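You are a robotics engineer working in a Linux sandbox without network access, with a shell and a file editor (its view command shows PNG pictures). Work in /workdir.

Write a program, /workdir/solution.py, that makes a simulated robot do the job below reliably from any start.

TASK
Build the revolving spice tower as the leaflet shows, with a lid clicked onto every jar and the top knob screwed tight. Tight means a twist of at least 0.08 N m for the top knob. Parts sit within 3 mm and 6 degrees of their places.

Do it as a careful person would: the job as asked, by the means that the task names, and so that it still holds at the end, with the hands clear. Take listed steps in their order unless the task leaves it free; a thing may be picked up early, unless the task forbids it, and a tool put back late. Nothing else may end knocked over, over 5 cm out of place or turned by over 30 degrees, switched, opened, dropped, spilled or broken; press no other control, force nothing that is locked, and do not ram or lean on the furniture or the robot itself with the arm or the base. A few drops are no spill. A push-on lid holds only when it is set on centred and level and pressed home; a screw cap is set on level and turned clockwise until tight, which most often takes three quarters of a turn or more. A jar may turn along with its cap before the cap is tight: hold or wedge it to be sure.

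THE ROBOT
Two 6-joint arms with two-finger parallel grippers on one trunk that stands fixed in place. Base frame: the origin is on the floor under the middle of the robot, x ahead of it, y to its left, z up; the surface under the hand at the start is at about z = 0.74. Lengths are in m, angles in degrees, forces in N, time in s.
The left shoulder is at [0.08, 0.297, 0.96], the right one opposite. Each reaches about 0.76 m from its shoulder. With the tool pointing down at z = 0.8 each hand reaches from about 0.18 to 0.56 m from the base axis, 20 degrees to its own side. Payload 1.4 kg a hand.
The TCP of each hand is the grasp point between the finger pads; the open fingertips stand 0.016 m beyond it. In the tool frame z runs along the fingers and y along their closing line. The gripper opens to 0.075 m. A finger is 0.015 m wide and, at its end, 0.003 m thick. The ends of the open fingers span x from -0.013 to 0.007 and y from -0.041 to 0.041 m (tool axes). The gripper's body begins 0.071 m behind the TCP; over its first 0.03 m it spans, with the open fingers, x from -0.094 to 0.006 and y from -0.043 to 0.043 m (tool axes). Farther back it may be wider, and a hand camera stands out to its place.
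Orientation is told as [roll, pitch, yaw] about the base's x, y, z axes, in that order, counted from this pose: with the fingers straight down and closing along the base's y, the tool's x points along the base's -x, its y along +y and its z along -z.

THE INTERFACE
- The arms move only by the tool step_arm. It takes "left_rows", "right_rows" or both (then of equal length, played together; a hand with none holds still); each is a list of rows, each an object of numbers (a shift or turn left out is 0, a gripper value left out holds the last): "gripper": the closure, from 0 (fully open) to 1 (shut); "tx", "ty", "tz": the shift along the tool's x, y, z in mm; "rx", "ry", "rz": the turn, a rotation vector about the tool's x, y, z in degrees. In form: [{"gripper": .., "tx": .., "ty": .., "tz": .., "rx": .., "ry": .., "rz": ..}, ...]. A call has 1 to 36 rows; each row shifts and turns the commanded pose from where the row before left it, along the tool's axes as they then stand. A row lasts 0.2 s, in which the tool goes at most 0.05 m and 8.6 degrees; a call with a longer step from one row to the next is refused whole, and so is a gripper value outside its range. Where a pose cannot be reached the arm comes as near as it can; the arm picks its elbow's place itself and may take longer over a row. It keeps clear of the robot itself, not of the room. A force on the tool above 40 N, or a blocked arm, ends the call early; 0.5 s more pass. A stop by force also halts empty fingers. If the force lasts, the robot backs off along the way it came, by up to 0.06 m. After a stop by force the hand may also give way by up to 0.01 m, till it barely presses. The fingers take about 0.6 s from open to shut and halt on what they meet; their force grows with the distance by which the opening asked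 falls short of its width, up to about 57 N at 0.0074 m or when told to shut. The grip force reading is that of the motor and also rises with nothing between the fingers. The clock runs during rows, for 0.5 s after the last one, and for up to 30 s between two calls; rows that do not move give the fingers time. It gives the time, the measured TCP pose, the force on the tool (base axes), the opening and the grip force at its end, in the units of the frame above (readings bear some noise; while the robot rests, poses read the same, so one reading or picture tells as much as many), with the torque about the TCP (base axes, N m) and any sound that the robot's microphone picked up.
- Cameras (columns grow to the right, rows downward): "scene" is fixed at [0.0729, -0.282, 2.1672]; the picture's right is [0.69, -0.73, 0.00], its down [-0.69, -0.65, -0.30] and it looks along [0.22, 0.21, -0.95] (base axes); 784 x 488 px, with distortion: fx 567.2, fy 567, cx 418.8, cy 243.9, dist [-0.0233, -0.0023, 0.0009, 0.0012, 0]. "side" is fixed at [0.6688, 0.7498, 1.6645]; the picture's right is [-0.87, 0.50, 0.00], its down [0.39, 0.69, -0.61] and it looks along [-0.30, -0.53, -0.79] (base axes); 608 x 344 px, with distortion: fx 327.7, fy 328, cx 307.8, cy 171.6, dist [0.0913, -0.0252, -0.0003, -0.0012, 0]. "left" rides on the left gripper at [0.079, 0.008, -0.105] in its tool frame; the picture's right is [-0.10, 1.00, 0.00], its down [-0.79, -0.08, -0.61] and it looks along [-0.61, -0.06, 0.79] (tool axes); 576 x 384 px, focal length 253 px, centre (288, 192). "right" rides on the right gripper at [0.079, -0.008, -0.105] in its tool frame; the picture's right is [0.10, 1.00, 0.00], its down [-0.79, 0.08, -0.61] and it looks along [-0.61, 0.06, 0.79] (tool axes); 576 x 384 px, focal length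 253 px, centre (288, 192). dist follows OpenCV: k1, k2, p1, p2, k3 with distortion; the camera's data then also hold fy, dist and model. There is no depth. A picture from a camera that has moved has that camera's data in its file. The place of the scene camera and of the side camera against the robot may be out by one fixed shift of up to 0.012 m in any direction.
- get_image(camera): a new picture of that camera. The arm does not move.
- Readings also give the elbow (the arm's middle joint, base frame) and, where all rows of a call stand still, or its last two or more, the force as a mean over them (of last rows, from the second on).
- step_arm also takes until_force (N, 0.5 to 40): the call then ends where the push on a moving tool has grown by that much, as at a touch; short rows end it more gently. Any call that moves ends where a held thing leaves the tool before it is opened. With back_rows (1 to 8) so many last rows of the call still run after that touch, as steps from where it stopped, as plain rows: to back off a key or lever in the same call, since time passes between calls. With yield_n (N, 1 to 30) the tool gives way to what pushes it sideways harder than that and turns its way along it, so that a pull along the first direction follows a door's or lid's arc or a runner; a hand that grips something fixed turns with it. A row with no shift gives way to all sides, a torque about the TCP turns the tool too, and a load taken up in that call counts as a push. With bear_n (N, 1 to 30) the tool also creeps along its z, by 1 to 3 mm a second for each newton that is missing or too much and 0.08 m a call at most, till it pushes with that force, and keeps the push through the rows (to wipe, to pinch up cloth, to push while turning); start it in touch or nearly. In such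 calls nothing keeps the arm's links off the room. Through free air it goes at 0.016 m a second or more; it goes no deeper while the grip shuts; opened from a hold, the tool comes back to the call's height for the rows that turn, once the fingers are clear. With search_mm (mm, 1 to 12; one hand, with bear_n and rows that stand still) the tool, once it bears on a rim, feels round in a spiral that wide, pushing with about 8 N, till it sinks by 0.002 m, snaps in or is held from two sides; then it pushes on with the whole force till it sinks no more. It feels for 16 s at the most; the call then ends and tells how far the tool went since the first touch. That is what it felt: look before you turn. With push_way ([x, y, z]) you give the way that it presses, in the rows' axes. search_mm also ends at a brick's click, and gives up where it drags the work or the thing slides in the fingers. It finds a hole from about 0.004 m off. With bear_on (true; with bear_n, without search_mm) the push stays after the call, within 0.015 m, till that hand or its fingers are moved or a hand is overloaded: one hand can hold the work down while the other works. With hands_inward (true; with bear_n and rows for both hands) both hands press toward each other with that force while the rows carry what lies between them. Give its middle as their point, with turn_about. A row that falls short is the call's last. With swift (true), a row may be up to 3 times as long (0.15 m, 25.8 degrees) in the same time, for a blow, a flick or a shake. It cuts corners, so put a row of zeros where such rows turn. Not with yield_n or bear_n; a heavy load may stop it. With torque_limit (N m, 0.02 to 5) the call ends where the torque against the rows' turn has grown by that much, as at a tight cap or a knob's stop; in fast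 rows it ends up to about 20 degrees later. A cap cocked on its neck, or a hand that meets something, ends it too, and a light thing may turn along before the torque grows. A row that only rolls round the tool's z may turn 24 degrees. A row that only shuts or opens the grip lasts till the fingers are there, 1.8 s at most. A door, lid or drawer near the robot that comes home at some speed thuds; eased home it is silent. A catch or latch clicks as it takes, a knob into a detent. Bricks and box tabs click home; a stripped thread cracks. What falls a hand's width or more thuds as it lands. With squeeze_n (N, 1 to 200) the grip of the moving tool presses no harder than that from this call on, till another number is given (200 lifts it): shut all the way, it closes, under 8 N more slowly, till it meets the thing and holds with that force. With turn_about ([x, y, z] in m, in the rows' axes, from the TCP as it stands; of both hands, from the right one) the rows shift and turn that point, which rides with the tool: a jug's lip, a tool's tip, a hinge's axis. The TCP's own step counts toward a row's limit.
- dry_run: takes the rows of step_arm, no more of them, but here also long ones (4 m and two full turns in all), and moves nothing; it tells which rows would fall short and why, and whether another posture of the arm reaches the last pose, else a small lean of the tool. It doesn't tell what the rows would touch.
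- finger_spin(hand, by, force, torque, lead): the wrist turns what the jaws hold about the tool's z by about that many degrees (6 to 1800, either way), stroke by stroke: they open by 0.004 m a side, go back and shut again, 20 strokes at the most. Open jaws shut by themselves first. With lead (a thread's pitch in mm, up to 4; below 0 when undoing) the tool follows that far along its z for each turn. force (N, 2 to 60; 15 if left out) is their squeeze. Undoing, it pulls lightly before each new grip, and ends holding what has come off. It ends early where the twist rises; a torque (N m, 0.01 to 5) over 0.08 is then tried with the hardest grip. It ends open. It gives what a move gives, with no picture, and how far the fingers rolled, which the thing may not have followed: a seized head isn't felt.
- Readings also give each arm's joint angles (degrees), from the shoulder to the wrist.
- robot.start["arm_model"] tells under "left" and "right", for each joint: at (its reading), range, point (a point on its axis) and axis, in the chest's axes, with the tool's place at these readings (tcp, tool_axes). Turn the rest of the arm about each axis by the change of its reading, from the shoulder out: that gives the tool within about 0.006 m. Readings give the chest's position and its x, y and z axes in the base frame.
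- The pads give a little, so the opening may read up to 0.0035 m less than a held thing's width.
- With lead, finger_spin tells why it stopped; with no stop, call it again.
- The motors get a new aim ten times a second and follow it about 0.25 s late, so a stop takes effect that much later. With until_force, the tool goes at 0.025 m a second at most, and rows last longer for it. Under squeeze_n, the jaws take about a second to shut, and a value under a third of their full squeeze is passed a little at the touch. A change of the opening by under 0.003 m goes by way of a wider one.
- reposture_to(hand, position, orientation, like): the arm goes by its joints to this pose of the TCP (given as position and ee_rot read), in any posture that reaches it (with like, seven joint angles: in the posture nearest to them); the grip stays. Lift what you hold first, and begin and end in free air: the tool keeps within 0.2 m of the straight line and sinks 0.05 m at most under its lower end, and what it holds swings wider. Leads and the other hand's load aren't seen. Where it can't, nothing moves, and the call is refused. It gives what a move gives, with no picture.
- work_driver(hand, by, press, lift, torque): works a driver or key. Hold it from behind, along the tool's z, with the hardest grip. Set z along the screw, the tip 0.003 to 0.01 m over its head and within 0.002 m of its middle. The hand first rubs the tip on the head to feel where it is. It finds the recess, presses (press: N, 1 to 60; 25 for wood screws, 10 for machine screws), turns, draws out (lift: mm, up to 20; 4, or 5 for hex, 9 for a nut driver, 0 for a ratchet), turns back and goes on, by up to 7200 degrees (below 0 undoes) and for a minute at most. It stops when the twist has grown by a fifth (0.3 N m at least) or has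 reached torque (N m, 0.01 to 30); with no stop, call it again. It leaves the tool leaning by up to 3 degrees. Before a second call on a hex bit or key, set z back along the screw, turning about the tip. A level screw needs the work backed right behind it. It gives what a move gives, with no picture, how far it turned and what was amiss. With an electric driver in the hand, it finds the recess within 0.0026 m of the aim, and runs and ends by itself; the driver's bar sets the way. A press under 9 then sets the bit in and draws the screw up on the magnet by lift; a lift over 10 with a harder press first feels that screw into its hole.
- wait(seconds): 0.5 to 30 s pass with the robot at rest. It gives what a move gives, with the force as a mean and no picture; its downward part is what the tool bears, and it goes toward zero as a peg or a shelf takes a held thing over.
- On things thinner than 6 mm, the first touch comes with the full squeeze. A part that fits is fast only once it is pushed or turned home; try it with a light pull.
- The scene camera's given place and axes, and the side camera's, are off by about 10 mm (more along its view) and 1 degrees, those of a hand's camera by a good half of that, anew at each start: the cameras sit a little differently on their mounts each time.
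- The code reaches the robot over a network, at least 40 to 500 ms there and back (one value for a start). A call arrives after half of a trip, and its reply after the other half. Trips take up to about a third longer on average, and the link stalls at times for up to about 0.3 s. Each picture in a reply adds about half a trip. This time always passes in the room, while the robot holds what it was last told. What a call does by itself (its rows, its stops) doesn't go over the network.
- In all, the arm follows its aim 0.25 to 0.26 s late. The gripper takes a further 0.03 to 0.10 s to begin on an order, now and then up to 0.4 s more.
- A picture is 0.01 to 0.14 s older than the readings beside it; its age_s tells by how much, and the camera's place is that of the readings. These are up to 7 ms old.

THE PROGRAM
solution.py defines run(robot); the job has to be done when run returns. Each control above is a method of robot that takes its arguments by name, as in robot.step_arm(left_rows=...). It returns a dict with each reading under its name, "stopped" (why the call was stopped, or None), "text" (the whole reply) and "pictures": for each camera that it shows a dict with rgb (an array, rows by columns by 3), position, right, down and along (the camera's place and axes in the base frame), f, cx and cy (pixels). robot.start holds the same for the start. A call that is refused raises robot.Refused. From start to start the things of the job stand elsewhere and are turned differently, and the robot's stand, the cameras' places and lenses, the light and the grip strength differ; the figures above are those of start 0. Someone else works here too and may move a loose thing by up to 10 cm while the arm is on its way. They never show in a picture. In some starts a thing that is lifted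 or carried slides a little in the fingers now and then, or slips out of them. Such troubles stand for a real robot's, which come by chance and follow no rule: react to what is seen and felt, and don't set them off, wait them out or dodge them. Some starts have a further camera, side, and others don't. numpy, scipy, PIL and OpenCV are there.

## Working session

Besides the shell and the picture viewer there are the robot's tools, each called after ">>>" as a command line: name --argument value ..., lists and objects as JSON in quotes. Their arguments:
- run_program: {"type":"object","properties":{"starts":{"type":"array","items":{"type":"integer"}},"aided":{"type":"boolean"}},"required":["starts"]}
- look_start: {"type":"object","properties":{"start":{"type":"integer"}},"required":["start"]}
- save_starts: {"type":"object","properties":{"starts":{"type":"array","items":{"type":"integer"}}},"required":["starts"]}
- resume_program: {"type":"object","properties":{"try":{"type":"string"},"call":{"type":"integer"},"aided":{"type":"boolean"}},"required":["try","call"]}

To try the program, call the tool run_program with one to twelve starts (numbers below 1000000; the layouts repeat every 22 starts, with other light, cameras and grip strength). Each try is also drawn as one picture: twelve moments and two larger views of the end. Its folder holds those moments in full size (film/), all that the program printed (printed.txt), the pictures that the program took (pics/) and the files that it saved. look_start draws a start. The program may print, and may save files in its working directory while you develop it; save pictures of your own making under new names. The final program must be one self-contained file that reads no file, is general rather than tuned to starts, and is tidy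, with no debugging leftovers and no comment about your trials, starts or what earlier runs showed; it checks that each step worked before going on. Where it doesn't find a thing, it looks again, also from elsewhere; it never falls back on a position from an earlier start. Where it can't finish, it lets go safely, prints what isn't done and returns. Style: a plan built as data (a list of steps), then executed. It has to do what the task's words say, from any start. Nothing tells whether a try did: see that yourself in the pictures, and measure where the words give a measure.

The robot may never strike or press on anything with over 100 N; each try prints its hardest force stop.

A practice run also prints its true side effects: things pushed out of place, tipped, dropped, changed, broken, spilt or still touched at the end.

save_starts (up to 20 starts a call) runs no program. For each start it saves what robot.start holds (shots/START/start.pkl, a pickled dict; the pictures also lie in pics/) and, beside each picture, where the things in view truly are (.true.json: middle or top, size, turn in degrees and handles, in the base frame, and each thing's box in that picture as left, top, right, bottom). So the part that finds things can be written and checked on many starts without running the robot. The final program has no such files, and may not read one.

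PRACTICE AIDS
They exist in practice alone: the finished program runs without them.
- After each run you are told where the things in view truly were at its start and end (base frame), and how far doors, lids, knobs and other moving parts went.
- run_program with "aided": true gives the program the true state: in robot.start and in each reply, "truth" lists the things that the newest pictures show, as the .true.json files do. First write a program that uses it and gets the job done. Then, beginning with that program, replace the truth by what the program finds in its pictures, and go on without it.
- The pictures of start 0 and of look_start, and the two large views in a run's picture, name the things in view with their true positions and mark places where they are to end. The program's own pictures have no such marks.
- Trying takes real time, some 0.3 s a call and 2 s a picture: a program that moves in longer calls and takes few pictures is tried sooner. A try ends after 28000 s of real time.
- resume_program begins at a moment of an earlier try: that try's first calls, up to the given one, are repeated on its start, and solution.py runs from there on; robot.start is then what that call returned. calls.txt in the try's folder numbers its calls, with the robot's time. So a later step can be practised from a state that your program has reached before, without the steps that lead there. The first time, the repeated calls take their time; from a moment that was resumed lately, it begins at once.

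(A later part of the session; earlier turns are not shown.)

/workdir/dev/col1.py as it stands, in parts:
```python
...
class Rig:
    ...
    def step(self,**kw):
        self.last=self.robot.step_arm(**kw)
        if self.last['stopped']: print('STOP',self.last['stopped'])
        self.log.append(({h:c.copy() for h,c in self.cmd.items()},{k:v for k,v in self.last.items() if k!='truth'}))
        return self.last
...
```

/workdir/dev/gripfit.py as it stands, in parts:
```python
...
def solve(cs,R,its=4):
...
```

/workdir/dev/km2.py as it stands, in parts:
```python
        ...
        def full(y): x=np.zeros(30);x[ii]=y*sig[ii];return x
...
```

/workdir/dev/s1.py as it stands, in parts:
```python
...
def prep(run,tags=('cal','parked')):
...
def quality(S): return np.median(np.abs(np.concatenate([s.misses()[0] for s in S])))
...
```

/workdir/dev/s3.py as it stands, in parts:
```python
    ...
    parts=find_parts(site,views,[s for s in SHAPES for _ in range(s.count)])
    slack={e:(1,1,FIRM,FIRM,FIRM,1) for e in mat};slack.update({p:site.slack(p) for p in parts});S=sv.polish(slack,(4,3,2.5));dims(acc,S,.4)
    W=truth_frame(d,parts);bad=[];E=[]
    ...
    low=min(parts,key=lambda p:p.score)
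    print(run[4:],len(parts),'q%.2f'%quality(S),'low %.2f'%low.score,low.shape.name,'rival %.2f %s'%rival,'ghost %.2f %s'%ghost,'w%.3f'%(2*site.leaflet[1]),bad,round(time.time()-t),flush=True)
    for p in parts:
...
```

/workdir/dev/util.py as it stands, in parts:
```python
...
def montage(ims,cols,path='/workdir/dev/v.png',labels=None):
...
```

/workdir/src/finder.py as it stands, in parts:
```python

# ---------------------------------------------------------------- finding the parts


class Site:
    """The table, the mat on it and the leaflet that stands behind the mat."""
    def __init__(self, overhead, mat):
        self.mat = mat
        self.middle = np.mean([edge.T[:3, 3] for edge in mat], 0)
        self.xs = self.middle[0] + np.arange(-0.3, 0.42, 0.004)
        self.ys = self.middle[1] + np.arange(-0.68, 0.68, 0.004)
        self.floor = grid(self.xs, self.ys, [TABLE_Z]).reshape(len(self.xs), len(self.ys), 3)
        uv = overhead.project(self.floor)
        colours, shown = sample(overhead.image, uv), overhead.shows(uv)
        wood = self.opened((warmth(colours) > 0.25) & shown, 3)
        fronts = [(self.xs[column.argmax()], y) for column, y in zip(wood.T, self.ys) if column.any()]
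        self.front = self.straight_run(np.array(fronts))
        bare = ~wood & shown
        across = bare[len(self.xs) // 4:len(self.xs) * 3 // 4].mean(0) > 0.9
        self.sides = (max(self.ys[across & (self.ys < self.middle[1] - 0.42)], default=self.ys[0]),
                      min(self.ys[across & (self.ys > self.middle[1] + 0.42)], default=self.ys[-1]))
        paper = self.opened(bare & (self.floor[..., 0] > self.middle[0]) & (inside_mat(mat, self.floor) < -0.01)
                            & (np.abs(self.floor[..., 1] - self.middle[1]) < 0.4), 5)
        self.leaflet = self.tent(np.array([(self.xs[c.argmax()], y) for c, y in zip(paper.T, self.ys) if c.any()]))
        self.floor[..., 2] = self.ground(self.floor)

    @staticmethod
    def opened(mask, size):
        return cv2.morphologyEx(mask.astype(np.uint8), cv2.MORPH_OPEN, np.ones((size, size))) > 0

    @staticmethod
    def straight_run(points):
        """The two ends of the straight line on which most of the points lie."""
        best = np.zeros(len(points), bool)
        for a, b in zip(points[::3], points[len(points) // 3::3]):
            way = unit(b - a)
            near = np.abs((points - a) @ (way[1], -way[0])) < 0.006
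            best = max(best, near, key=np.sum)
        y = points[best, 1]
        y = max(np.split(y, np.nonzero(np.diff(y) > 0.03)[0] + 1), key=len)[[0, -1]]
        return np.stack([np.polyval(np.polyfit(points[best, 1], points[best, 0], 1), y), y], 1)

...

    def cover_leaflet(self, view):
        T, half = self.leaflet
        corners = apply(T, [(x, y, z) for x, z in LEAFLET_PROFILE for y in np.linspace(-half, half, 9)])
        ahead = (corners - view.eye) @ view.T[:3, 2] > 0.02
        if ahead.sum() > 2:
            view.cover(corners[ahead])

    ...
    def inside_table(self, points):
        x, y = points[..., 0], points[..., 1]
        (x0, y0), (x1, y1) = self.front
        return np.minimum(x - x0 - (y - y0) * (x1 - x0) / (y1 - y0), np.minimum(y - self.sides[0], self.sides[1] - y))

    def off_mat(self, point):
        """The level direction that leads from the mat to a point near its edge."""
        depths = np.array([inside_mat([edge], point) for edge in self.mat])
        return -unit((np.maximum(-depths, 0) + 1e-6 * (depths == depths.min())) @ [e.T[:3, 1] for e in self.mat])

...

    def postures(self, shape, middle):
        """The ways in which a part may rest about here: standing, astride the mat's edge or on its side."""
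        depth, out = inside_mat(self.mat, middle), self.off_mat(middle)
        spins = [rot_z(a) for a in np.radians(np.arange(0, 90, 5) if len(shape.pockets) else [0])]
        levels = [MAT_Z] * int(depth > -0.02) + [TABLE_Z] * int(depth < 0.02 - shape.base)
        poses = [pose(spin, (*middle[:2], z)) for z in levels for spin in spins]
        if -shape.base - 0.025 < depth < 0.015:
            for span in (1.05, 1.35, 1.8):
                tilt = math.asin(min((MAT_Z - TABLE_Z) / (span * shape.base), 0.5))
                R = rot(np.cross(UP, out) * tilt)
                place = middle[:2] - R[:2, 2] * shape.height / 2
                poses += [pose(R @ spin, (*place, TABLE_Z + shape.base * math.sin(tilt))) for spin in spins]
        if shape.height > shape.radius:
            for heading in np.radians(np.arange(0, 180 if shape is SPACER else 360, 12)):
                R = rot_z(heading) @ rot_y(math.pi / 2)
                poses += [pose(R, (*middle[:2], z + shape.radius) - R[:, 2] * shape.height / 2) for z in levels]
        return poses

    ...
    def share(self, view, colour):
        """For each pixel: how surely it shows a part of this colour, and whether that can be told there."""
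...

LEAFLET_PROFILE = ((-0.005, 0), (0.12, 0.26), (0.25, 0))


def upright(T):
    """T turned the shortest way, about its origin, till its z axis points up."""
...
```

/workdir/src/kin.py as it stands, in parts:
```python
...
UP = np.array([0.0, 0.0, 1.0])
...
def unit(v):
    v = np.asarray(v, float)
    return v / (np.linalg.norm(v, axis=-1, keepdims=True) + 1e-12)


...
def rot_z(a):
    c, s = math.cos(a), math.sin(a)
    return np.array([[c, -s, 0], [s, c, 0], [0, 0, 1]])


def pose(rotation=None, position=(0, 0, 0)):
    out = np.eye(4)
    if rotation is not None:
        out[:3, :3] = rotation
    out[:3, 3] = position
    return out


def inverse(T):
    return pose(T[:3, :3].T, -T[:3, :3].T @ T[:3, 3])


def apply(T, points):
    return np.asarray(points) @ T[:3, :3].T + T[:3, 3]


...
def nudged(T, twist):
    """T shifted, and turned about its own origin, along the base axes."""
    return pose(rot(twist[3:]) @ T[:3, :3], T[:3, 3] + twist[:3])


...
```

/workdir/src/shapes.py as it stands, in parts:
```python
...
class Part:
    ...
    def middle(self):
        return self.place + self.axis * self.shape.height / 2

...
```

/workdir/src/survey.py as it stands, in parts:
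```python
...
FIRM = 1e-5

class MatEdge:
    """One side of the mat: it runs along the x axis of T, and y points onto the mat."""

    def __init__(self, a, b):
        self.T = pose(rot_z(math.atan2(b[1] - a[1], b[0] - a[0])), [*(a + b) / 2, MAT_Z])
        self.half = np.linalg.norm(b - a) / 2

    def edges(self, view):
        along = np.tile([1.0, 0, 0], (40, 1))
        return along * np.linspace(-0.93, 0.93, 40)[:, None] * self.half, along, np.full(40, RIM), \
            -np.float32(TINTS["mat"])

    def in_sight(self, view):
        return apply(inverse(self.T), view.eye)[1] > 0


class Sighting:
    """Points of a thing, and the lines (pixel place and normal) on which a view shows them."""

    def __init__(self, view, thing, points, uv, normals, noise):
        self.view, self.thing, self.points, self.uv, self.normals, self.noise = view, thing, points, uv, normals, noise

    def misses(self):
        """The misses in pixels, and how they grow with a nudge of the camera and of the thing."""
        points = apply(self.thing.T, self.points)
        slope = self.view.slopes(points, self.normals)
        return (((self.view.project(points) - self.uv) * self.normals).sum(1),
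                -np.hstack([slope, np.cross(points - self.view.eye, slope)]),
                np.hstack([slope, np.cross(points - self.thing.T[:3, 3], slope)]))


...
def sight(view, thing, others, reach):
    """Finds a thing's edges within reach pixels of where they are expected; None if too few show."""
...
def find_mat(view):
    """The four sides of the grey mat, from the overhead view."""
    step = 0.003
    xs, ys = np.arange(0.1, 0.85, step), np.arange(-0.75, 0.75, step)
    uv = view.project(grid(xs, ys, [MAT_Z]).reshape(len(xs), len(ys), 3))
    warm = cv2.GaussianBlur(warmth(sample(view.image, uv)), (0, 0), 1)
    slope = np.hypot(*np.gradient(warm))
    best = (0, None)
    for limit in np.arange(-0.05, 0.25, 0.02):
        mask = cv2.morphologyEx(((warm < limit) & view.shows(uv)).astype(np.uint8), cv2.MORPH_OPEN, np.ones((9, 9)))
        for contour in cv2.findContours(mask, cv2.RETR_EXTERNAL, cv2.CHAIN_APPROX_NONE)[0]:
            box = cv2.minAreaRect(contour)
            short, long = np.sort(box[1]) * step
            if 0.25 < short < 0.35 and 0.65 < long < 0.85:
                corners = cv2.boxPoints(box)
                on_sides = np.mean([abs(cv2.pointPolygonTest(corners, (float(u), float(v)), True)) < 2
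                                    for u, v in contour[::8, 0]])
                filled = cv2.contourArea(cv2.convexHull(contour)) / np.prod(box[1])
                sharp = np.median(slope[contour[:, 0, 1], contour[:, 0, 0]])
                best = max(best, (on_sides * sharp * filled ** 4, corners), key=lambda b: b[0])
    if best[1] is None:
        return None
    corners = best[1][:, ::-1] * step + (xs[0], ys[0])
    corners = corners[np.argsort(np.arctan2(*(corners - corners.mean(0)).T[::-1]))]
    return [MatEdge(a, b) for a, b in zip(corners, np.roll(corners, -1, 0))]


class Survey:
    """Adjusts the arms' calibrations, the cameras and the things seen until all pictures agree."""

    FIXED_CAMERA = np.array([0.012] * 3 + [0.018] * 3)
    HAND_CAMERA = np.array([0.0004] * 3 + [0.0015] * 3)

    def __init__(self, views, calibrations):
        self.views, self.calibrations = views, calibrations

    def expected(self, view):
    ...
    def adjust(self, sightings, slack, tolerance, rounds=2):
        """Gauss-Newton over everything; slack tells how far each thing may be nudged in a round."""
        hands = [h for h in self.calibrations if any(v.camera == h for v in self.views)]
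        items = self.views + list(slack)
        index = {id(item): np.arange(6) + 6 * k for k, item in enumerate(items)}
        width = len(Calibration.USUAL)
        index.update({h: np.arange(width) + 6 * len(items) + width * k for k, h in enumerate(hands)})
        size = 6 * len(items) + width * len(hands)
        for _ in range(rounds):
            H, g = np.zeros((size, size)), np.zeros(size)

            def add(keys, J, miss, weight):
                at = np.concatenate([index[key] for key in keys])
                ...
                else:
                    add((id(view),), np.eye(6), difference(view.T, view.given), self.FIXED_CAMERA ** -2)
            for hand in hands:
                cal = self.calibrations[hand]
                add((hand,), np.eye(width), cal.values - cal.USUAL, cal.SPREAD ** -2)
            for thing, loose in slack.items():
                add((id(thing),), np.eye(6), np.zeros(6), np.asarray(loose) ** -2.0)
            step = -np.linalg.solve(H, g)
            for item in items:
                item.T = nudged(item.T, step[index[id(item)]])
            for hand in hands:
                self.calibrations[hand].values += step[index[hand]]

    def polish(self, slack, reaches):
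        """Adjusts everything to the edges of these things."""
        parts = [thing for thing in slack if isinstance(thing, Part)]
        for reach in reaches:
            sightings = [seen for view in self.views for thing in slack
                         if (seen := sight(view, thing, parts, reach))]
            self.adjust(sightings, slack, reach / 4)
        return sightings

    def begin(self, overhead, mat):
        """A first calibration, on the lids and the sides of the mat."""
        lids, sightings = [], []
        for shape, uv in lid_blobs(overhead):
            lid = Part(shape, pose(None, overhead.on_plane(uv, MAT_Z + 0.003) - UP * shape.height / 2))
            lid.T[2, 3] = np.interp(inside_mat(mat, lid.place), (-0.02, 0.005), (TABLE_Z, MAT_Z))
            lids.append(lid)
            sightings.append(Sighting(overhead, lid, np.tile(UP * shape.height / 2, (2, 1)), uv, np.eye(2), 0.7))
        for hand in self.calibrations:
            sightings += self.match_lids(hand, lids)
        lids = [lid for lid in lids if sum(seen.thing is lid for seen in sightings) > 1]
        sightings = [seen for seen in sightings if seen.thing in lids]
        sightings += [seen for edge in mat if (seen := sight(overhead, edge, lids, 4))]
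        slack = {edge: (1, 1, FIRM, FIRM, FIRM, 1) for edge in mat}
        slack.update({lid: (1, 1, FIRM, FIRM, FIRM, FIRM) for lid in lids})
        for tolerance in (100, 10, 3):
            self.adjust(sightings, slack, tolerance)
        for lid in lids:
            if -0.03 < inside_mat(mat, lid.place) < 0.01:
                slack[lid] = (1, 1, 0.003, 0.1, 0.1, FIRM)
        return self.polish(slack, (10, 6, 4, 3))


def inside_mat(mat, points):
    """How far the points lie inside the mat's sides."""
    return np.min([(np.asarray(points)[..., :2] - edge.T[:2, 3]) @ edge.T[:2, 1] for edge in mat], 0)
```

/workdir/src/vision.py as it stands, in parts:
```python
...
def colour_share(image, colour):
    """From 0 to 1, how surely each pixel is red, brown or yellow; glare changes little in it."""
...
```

View /workdir/dev/v.png

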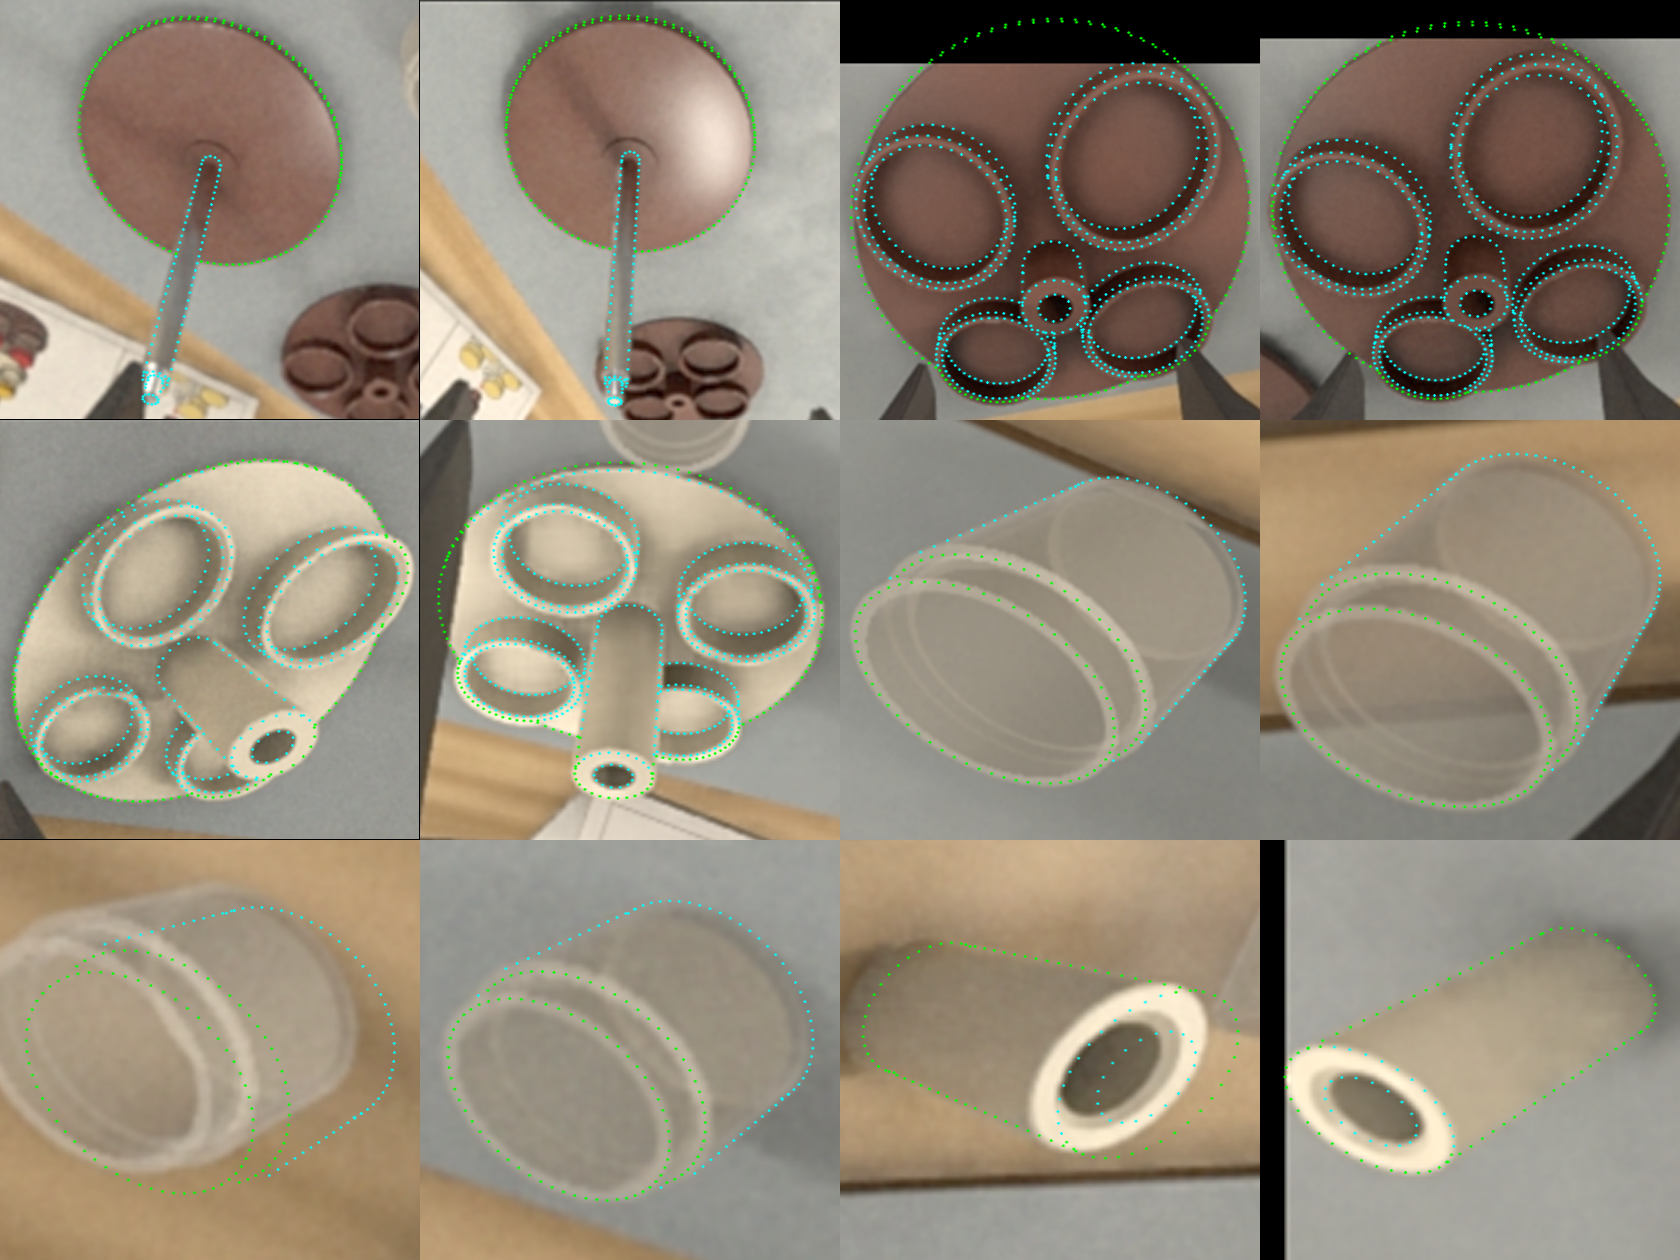

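```bash
cd /workdir && python3 - <<'E'
p='/workdir/src/survey.py';s=open(p).read()
s=s.replace('''            for item in items:
                item.T = nudged(item.T, step[index[id(item)]])
''','''            for item in items:
                item.T = nudged(item.T, step[index[id(item)]])
''')
s=s.replace('''    def __init__(self, views, calibrations):
        self.views, self.calibrations = views, calibrations
''','''    def __init__(self, views, calibrations, mat):
        self.views, self.calibrations, self.mat = views, calibrations, mat
''')
s=s.replace('''        items = self.views + list(slack)
''','''        slack = {**slack, **{edge: (0.01, 0.01, FIRM, FIRM, FIRM, 0.1) for edge in self.mat}}
        items = self.views + list(slack)
''')
s=s.replace('''                self.calibrations[hand].values += step[index[hand]]
''','''                self.calibrations[hand].values += step[index[hand]]
        corners = [a.meets(b) for a, b in zip(self.mat[-1:] + self.mat, self.mat)]
        for edge, a, b in zip(self.mat, corners, corners[1:] + corners):
            edge.span(a, b)
''')
s=s.replace('''    def __init__(self, a, b):
        self.T = pose(rot_z(math.atan2(b[1] - a[1], b[0] - a[0])), [*(a + b) / 2, MAT_Z])
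        self.half = np.linalg.norm(b - a) / 2
''','''    def __init__(self, a, b):
        self.span(a, b)

    def span(self, a, b):
        self.T = pose(rot_z(math.atan2(b[1] - a[1], b[0] - a[0])), [*(a + b) / 2, MAT_Z])
        self.half = np.linalg.norm(b - a) / 2

    def meets(self, other):
        return np.linalg.solve([self.T[:2, 1], other.T[:2, 1]], [e.T[:2, 1] @ e.T[:2, 3] for e in (self, other)])
''')
s=s.replace('''        """Adjusts everything to the edges of these things."""
        parts = [thing for thing in slack if isinstance(thing, Part)]
        for reach in reaches:
            sightings = [seen for view in self.views for thing in slack
                         if (seen := sight(view, thing, parts, reach))]''','''        """Adjusts everything to the edges of the mat and of these parts."""
        for reach in reaches:
            sightings = [seen for view in self.views for thing in [*slack, *self.mat]
                         if (seen := sight(view, thing, slack, reach))]''')
s=s.replace("def begin(self, overhead, mat):","def begin(self, overhead):").replace("inside_mat(mat, lid.place)","inside_mat(self.mat, lid.place)")
s=s.replace('''for edge in mat if (seen := sight(overhead, edge, lids, 4))]
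        slack = {edge: (1, 1, FIRM, FIRM, FIRM, 1) for edge in mat}
        slack.update({lid: (1, 1, FIRM, FIRM, FIRM, FIRM) for lid in lids})''','''for edge in self.mat if (seen := sight(overhead, edge, lids, 4))]
        slack = {lid: (1, 1, FIRM, FIRM, FIRM, FIRM) for lid in lids}''')
open(p,'w').write(s)
import re
for f in ('s1','s2','s3'):
    p=f'/workdir/dev/{f}.py';s=open(p).read()
    s=re.sub(r"Survey\((\w+),cals\);S=sv.begin\(([\w\[\]]+),mat\)",r"Survey(\1,cals,mat);S=sv.begin(\2)",s);open(p,'w').write(s)
E
cd dev && cat > t3.py <<'E'
import os;os.environ['MODS']='kin shapes vision calibration survey finder'
from s2 import *
ims=[]
for run in sorted(x.split('/')[-2] for x in glob.glob('/workdir/runs/005_*/data.pkl')):
    d,views,cals=prep(run);mat=find_mat(views[0]);sv=Survey(views,cals,mat);S=sv.begin(views[0]);site=Site(views[0],mat)
    print(run,'q%.2f'%quality(S),np.array([e.half*2 for e in mat]),site.middle,np.array(site.sides)-site.middle[1],site.front[:,0]-site.middle[0],site.leaflet[0][:2,3]-site.middle[:2],round(2*site.leaflet[1],3))
    for v in views: site.cover_leaflet(v)
    if run[-2:] in ('22','27','30'):
      for k in (0,2,5,12): sh,su=site.share(views[k],'glass');ims.append(cv2.resize(views[k].image*.5*(.5+.5*su[...,None])+np.dstack([colour_share(views[k].image,'brown'),sh*su,colour_share(views[k].image,'yellow')])*160,(450,300)))
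montage(ims,4)
E
python3 t3.py
```

```text
005_start22 q0.12 [0.302 0.766 0.302 0.766] [0.455 0.095 0.749] [-0.68   0.644] [-0.208 -0.209] [0.196 0.064] 0.326
005_start23 q0.14 [0.295 0.772 0.334 0.773] [0.451 0.093 0.749] [-0.648  0.648] [-0.207 -0.209] [ 0.226 -0.006] 0.441
005_start24 q0.16 [0.334 0.765 0.323 0.766] [0.498 0.037 0.749] [-0.644  0.64 ] [-0.199 -0.198] [0.235 0.016] 0.434
005_start26 q0.13 [0.27  0.768 0.27  0.769] [ 0.526 -0.015  0.749] [-0.68   0.676] [-0.227 -0.225] [0.216 0.052] 0.331
005_start27 q0.17 [0.303 0.768 0.302 0.77 ] [ 0.507 -0.016  0.749] [-0.68   0.676] [-0.217 -0.207] [0.229 0.114] 0.331
005_start28 q0.15 [0.303 0.769 0.303 0.769] [ 0.515 -0.059  0.749] [-0.648  0.644] [-0.209 -0.208] [0.211 0.044] 0.326
005_start29 q0.16 [0.277 0.769 0.289 0.77 ] [0.474 0.039 0.749] [-0.68   0.644] [-0.225 -0.221] [ 0.21 -0.01] 0.439
005_start30 q0.14 [0.304 0.77  0.303 0.77 ] [ 0.512 -0.062  0.749] [-0.648  0.644] [-0.207 -0.21 ] [0.199 0.058] 0.331
005_start32 q0.15 [0.373 0.766 0.298 0.771] [0.395 0.138 0.749] [-0.648  0.64 ] [-0.2   -0.195] [0.238 0.044] 0.435
005_start33 q0.19 [0.303 0.77  0.302 0.771] [0.511 0.042 0.749] [-0.648  0.644] [-0.213 -0.209] [0.186 0.126] 0.174
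005_start34 q0.15 [0.302 0.768 0.303 0.768] [ 0.46  -0.111  0.749] [-0.644  0.676] [-0.207 -0.209] [0.189 0.038] 0.334
005_start35 q0.14 [0.303 0.769 0.303 0.769] [0.429 0.242 0.749] [-0.648  0.648] [-0.208 -0.218] [0.193 0.09 ] 0.439
```

```bash
cd /workdir && python3 - <<'E'
p='/workdir/src/survey.py';s=open(p).read()
a=s.index('class MatEdge');b=s.index('class Sighting')
s=s[:a]+'''class Mat:
    """The grey mat; T is the middle of its top."""

    HALF = np.array([0.15, 0.38])

    def __init__(self, T):
        self.T = T

    def edges(self, view):
        eye = apply(inverse(self.T), view.eye)
        corners = np.array([(1, -1, 0), (-1, -1, 0), (-1, 1, 0), (1, 1, 0)]) * (*self.HALF, 0)
        points, tangents = [], []
        for a, b in zip(corners, np.roll(corners, -1, 0)):
            from_outside = np.cross(b - a, eye - a)[2] > 0
            points.append(np.linspace(a, b, 42)[1:-1] + from_outside * UP * (TABLE_Z - MAT_Z))
            tangents.append(np.tile(unit(b - a), (40, 1)))
        return np.vstack(points), np.vstack(tangents), np.full(160, RIM), np.float32(TINTS["mat"])

    def in_sight(self, view):
        return True

    def beyond(self, points):
        local = (np.asarray(points)[..., :2] - self.T[:2, 3]) @ self.T[:2, :2]
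        return np.abs(local) - self.HALF, np.sign(local)

    def depth(self, points):
        """How far the points lie inside the mat's sides."""
        return -self.beyond(points)[0].max(-1)

    def outward(self, point):
        """The level direction that leads from the mat to a point near its edge."""
        beyond, sign = self.beyond(point)
        return self.T[:3, :2] @ unit(sign * (np.maximum(beyond, 0) + 1e-6 * (beyond == beyond.max())))


'''+s[b:]
a=s.index("    corners = best[1][:, ::-1]");b=s.index("class Survey")
s=s[:a]+'''    corners = best[1][:, ::-1] * step + (xs[0], ys[0])
    long = max(corners[1] - corners[0], corners[2] - corners[1], key=np.linalg.norm)
    return Mat(pose(rot_z(-math.atan(long[0] / long[1])), (*corners.mean(0), MAT_Z)))


'''+s[b:]
s=s.replace("The four sides of the grey mat, from the overhead view.","The grey mat, from the overhead view.")
s=s.replace("**{edge: (0.01, 0.01, FIRM, FIRM, FIRM, 0.1) for edge in self.mat}}","self.mat: (1, 1, FIRM, FIRM, FIRM, 1)}")
a=s.index("        corners = [a.meets");b=s.index("\n    def polish");s=s[:a]+s[b:]
s=s.replace("[*slack, *self.mat]","[*slack, self.mat]").replace("inside_mat(self.mat, lid.place)","self.mat.depth(lid.place)")
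s=s.replace("sightings += [seen for edge in self.mat if (seen := sight(overhead, edge, lids, 4))]","sightings.append(sight(overhead, self.mat, lids, 8))")
s=s[:s.index("\n\ndef inside_mat")]
open(p,'w').write(s)
p='/workdir/src/finder.py';s=open(p).read()
s=s.replace("np.mean([edge.T[:3, 3] for edge in mat], 0)","mat.T[:3, 3]").replace("inside_mat(mat, ","mat.depth(").replace("inside_mat(self.mat, ","self.mat.depth(").replace("self.off_mat(","self.mat.outward(")
a=s.index("    def off_mat");b=s.index("    def postures");s=s[:a]+s[b:]
a=s.index("        paper = self.opened");b=s.index("        self.leaflet = ")
s=s[:a]+'''        paper = np.uint8(bare & (self.floor[..., 0] > self.middle[0]) & (mat.depth(self.floor) < -0.01)
                         & (np.abs(self.floor[..., 1] - self.middle[1]) < 0.4))
        paper = self.opened(cv2.morphologyEx(np.uint8(self.opened(paper, 5)), cv2.MORPH_CLOSE, np.ones((1, 41))), 9)
'''+s[b:]
s=s.replace("y = max(np.split(y, np.nonzero(np.diff(y) > 0.03)[0] + 1), key=len)[[0, -1]]","y = y[[0, -1]]")
open(p,'w').write(s)
E
sed -i 's/np.array(\[e.half\*2 for e in mat\]),//' dev/t3.py; sed -i 's/slack={e:(1,1,FIRM,FIRM,FIRM,1) for e in mat}/slack={}/' dev/s2.py dev/s3.py; cd dev; python3 t3.py
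```

```text
005_start22 q0.14 [0.453 0.095 0.749] [-0.68   0.636] [-0.206 -0.209] [ 0.209 -0.03 ] 0.515
005_start23 q0.17 [0.453 0.095 0.749] [-0.64  0.64] [-0.202 -0.215] [ 0.218 -0.002] 0.433
005_start24 q0.18 [0.51  0.039 0.749] [-0.64   0.636] [-0.213 -0.209] [ 0.219 -0.078] 0.614
005_start26 q0.15 [ 0.509 -0.011  0.749] [-0.68   0.676] [-0.21  -0.204] [ 0.227 -0.004] 0.435
005_start27 q0.18 [ 0.507 -0.014  0.749] [-0.68   0.676] [-0.213 -0.204] [0.216 0.058] 0.436
005_start28 q0.17 [ 0.513 -0.058  0.749] [-0.64   0.636] [-0.208 -0.208] [ 0.217 -0.01 ] 0.435
005_start29 q0.16 [0.462 0.039 0.749] [-0.68   0.636] [-0.212 -0.21 ] [ 0.221 -0.092] 0.603
005_start30 q0.17 [ 0.509 -0.06   0.749] [-0.64  0.64] [-0.206 -0.209] [0.207 0.002] 0.436
005_start32 q0.17 [0.411 0.137 0.749] [-0.644  0.636] [-0.218 -0.211] [0.22  0.044] 0.435
005_start33 q0.17 [0.511 0.04  0.749] [-0.64   0.636] [-0.209 -0.208] [ 0.188 -0.048] 0.522
005_start34 q0.16 [ 0.459 -0.108  0.749] [-0.64   0.676] [-0.201 -0.215] [ 0.189 -0.014] 0.438
005_start35 q0.16 [0.427 0.241 0.749] [-0.64  0.64] [-0.208 -0.213] [0.192 0.088] 0.435
```

```bash
cd /workdir && python3 - <<'E'
p='/workdir/src/finder.py';s=open(p).read()
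a=s.index("        paper = np.uint8(bare");b=s.index("        self.floor[..., 2] =")
s=s[:a]+'''        self.leaflet = self.tent(bare & (self.floor[..., 0] > self.middle[0]) & (mat.depth(self.floor) < -0.01)
                                 & (np.abs(self.floor[..., 1] - self.middle[1]) < 0.4))
'''+s[b:]
s=s.replace('''        fronts = [(self.xs[column.argmax()], y) for column, y in zip(wood.T, self.ys) if column.any()]
        self.front = self.straight_run(np.array(fronts))
''','''        self.front = self.near_edge(wood)
''')
a=s.index("    @staticmethod\n    def straight_run");b=s.index("    def cover_leaflet")
s=s[:a]+'''    def near_edge(self, mask):
        """The two ends of the straight side that a patch on the table turns to the robot."""
        points = np.array([(self.xs[column.argmax()], y) for column, y in zip(mask.T, self.ys) if column.any()])
        lines = zip(points[::3], points[len(points) // 3::3])
        x, y = points[max((np.abs((points - a) @ (unit(b - a)[::-1] * (1, -1))) < 0.006 for a, b in lines), key=sum)].T
        return np.stack([np.polyval(np.polyfit(y, x, 1), y[[0, -1]]), y[[0, -1]]], 1)

    def tent(self, pale):
        """The leaflet's frame: x runs backward from the middle of its lower edge."""
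        patches = cv2.findContours(np.uint8(self.opened(pale, 3)), cv2.RETR_EXTERNAL, cv2.CHAIN_APPROX_SIMPLE)[0]
        if not patches or cv2.contourArea(paper := max(patches, key=cv2.contourArea)) < 500:
            return pose(None, (*self.middle[:2] + (0.19, 0), TABLE_Z))
        a, b = self.near_edge(cv2.fillConvexPoly(np.zeros(pale.shape, np.uint8), cv2.convexHull(paper), 1))
        return pose(rot_z(math.atan2(a[0] - b[0], b[1] - a[1])), (*(a + b) / 2, TABLE_Z))

'''+s[b:]
s=s.replace('''        T, half = self.leaflet
        corners = apply(T, [(x, y, z) for x, z in LEAFLET_PROFILE for y in np.linspace(-half, half, 9)])''','''        corners = apply(self.leaflet, [(x, y * LEAFLET_HALF, z) for x, z in LEAFLET_PROFILE for y in np.linspace(-1, 1, 9)])''')
s=s.replace('''LEAFLET_PROFILE = ((-0.005, 0), (0.12, 0.26), (0.25, 0))


''','').replace('''finding the parts

''','''finding the parts

LEAFLET_HALF, LEAFLET_PROFILE = 0.22, ((-0.005, 0), (0.12, 0.26), (0.25, 0))
''')
open(p,'w').write(s)
E
cd dev; sed -i "s/site.leaflet\[0\]\[:2,3\]-site.middle\[:2\],round(2\*site.leaflet\[1\],3)/site.leaflet[:2,3]-site.middle[:2]/" t3.py; sed -i "s/'w%.3f'%(2\*site.leaflet\[1\]),//" s3.py; python3 t3.py | cut -c 1-12,75-
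```

```text
005_start22 01 0.006]
005_start23 6 -0.004]
005_start24 2  0.014]
005_start26  0.225 -0.004]
005_start27 0.212 0.058]
005_start28  0.216 -0.014]
005_start29 217 -0.008]
005_start30 204 0.002]
005_start32 19 0.042]
005_start33 185 -0.008]
005_start34  0.187 -0.012]
005_start35  0.088]
```

View /workdir/dev/v.png

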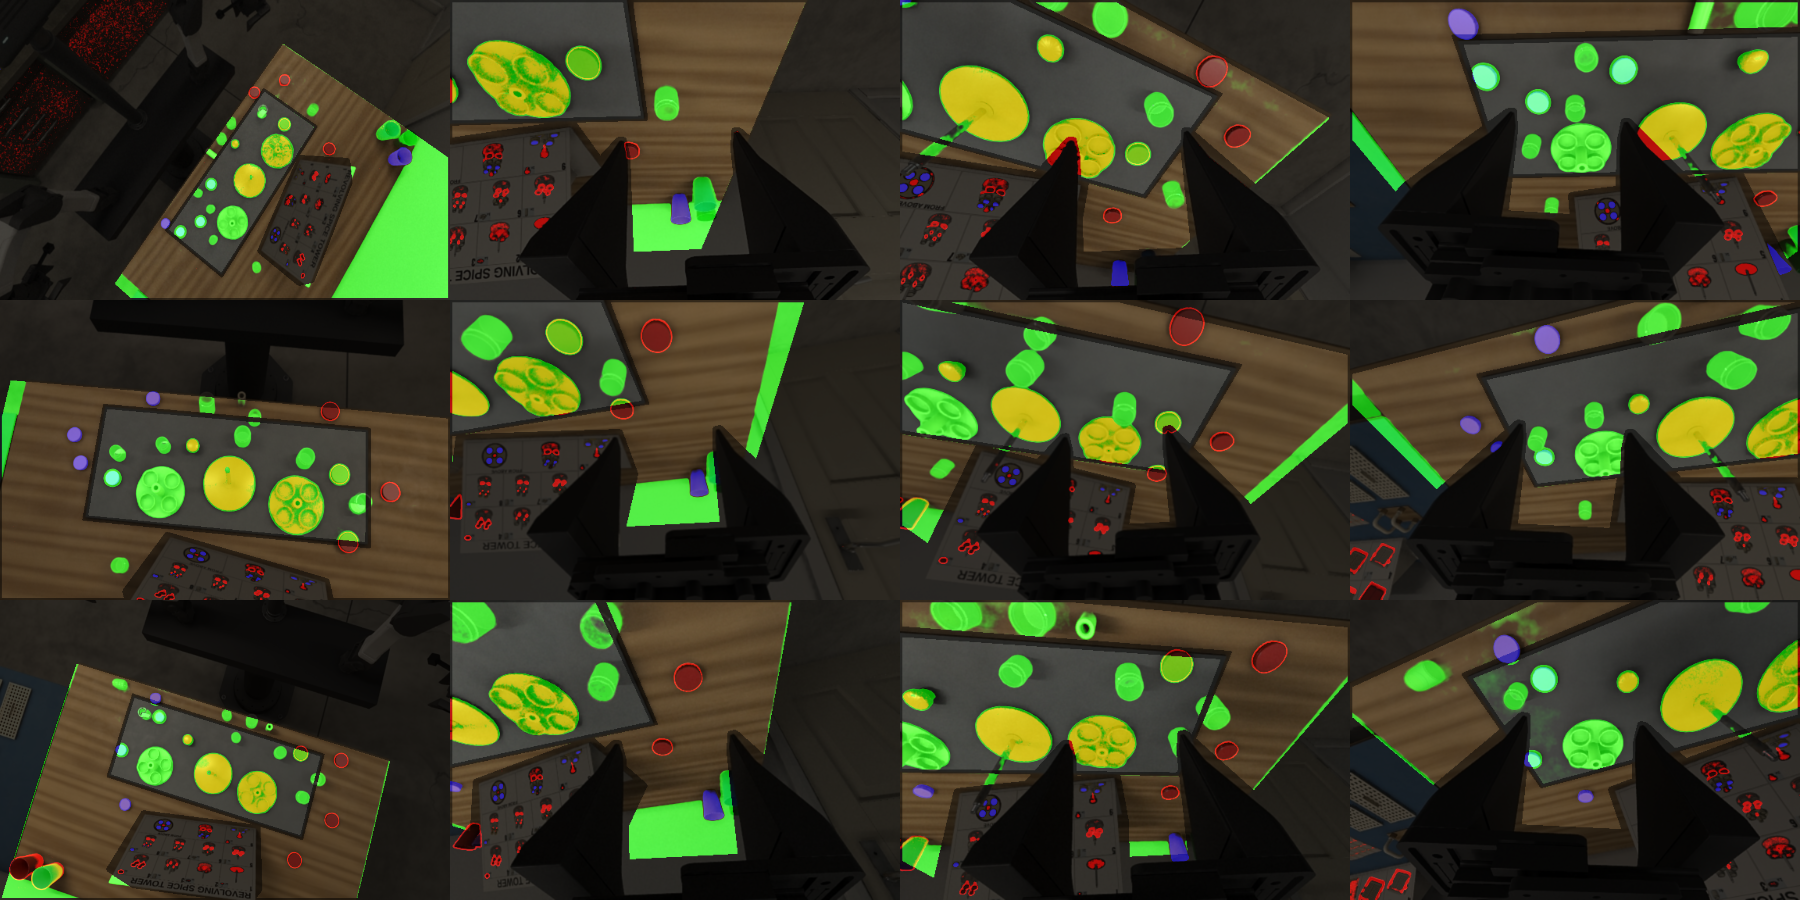

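```bash
cd /workdir && python3 - <<'E'
p='/workdir/src/finder.py';s=open(p).read()
a=s.index("        across = bare[");b=s.index("        self.leaflet = ");s=s[:a]+s[b:]
s=s.replace("np.arange(-0.68, 0.68, 0.004)","np.arange(-0.63, 0.63, 0.004)").replace("np.minimum(y - self.sides[0], self.sides[1] - y)","np.minimum(y - self.ys[0], self.ys[-1] - y)")
s=s.replace("(0.12, 0.26), (0.25, 0))","(0.13, 0.28), (0.22, 0))")
open(p,'w').write(s)
E
cd dev; (OMP_NUM_THREADS=1 python3 s3.py 22 23 24 26 27 28 > /tmp/a.txt 2>&1 &  OMP_NUM_THREADS=1 python3 s3.py 29 30 32 33 34 35 >/tmp/b.txt 2>&1; wait); cat /tmp/a.txt /tmp/b.txt | sed 's/spice //g;s/\.0,/,/g'
```

```text
start22 20 q0.26 low 0.38 top knob rival -0.05 small carousel ghost 0.40 small jar [('large carousel', 0, [999, 999, 999], 0)] 65
start23 20 q0.28 low 0.39 top knob rival 0.18 spacer tube ghost 0.46 spacer tube [('large carousel', 0, [999, 999, 999], 0), ('large jar', 91, [29, 150, 6.0], -91), ('small jar', 91, [33, 123, 5.0], -91), ('spacer tube', 0, [-21, 427, -9.0], 89)] 66
start24 21 q0.40 low 0.51 large carousel rival -0.10 large jar ghost 0.53 small jar [('large jar', 0, [2, 0, -0.0], 118), ('small jar', 0, [1, -10, -12.0], 82)] 59
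start26 21 q0.36 low 0.36 large carousel rival 0.18 small jar ghost 0.57 large jar [('large carousel', 0, [-2, 7, -0.0], 0), ('large jar', 0, [6, -116, 1.0], 0)] 46
start27 20 q0.28 low 0.33 top knob rival 0.08 large jar ghost 0.50 small jar [('large carousel', 0, [999, 999, 999], 0), ('spacer tube', 0, [293, 182, -8.0], 79)] 59
start28 20 q0.28 low 0.64 small jar rival 0.02 large jar ghost 0.61 small jar [('large carousel', 0, [999, 999, 999], 0), ('small jar', 0, [-12, -172, -6.0], 95), ('small jar', 91, [0, -0, -1.0], 4)] 54

foot: [0 n2745 -0.3 0.5 e0.21] [1 n1364 0.1 -0.1 e0.13] [11 n103 1.6 -1.9 e0.35] [14 n1115 0.5 0.0 e0.22]
top knob: [10 n147 0.5 1.1 e0.36] [11 n90 1.0 0.5 e0.77]
start29 20 q0.29 low 0.38 top knob rival -0.02 small carousel ghost 0.47 small jar [('large carousel', 0, [999, 999, 999], 0)] 57
start30 20 q0.27 low 0.37 top knob rival -0.03 small carousel ghost 0.45 small jar [('large carousel', 0, [999, 999, 999], 0)] 72
start32 20 q0.27 low 0.46 top knob rival -0.11 small carousel ghost 0.55 small jar [('large carousel', 0, [999, 999, 999], 0)] 59
start33 21 q0.36 low 0.47 large carousel rival -0.01 large jar ghost 0.69 small jar [] 57
start34 20 q0.27 low 0.39 top knob rival -0.09 small carousel ghost 0.46 small jar [('large carousel', 0, [999, 999, 999], 0)] 54
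start35 20 q0.28 low 0.44 top knob rival -0.07 small jar ghost 0.58 small jar [('large carousel', 0, [999, 999, 999], 0), ('large jar', 0, [-0, 2, 1.0], 107)] 61

foot: [0 n3102 -0.2 0.5 e0.22] [1 n1521 0.1 0.0 e0.13] [11 n122 0.3 -3.7 e0.49] [14 n1320 0.5 0.0 e0.23]
top knob: [10 n98 0.7 1.6 e0.32] [11 n61 0.8 -0.8 e0.44]
```

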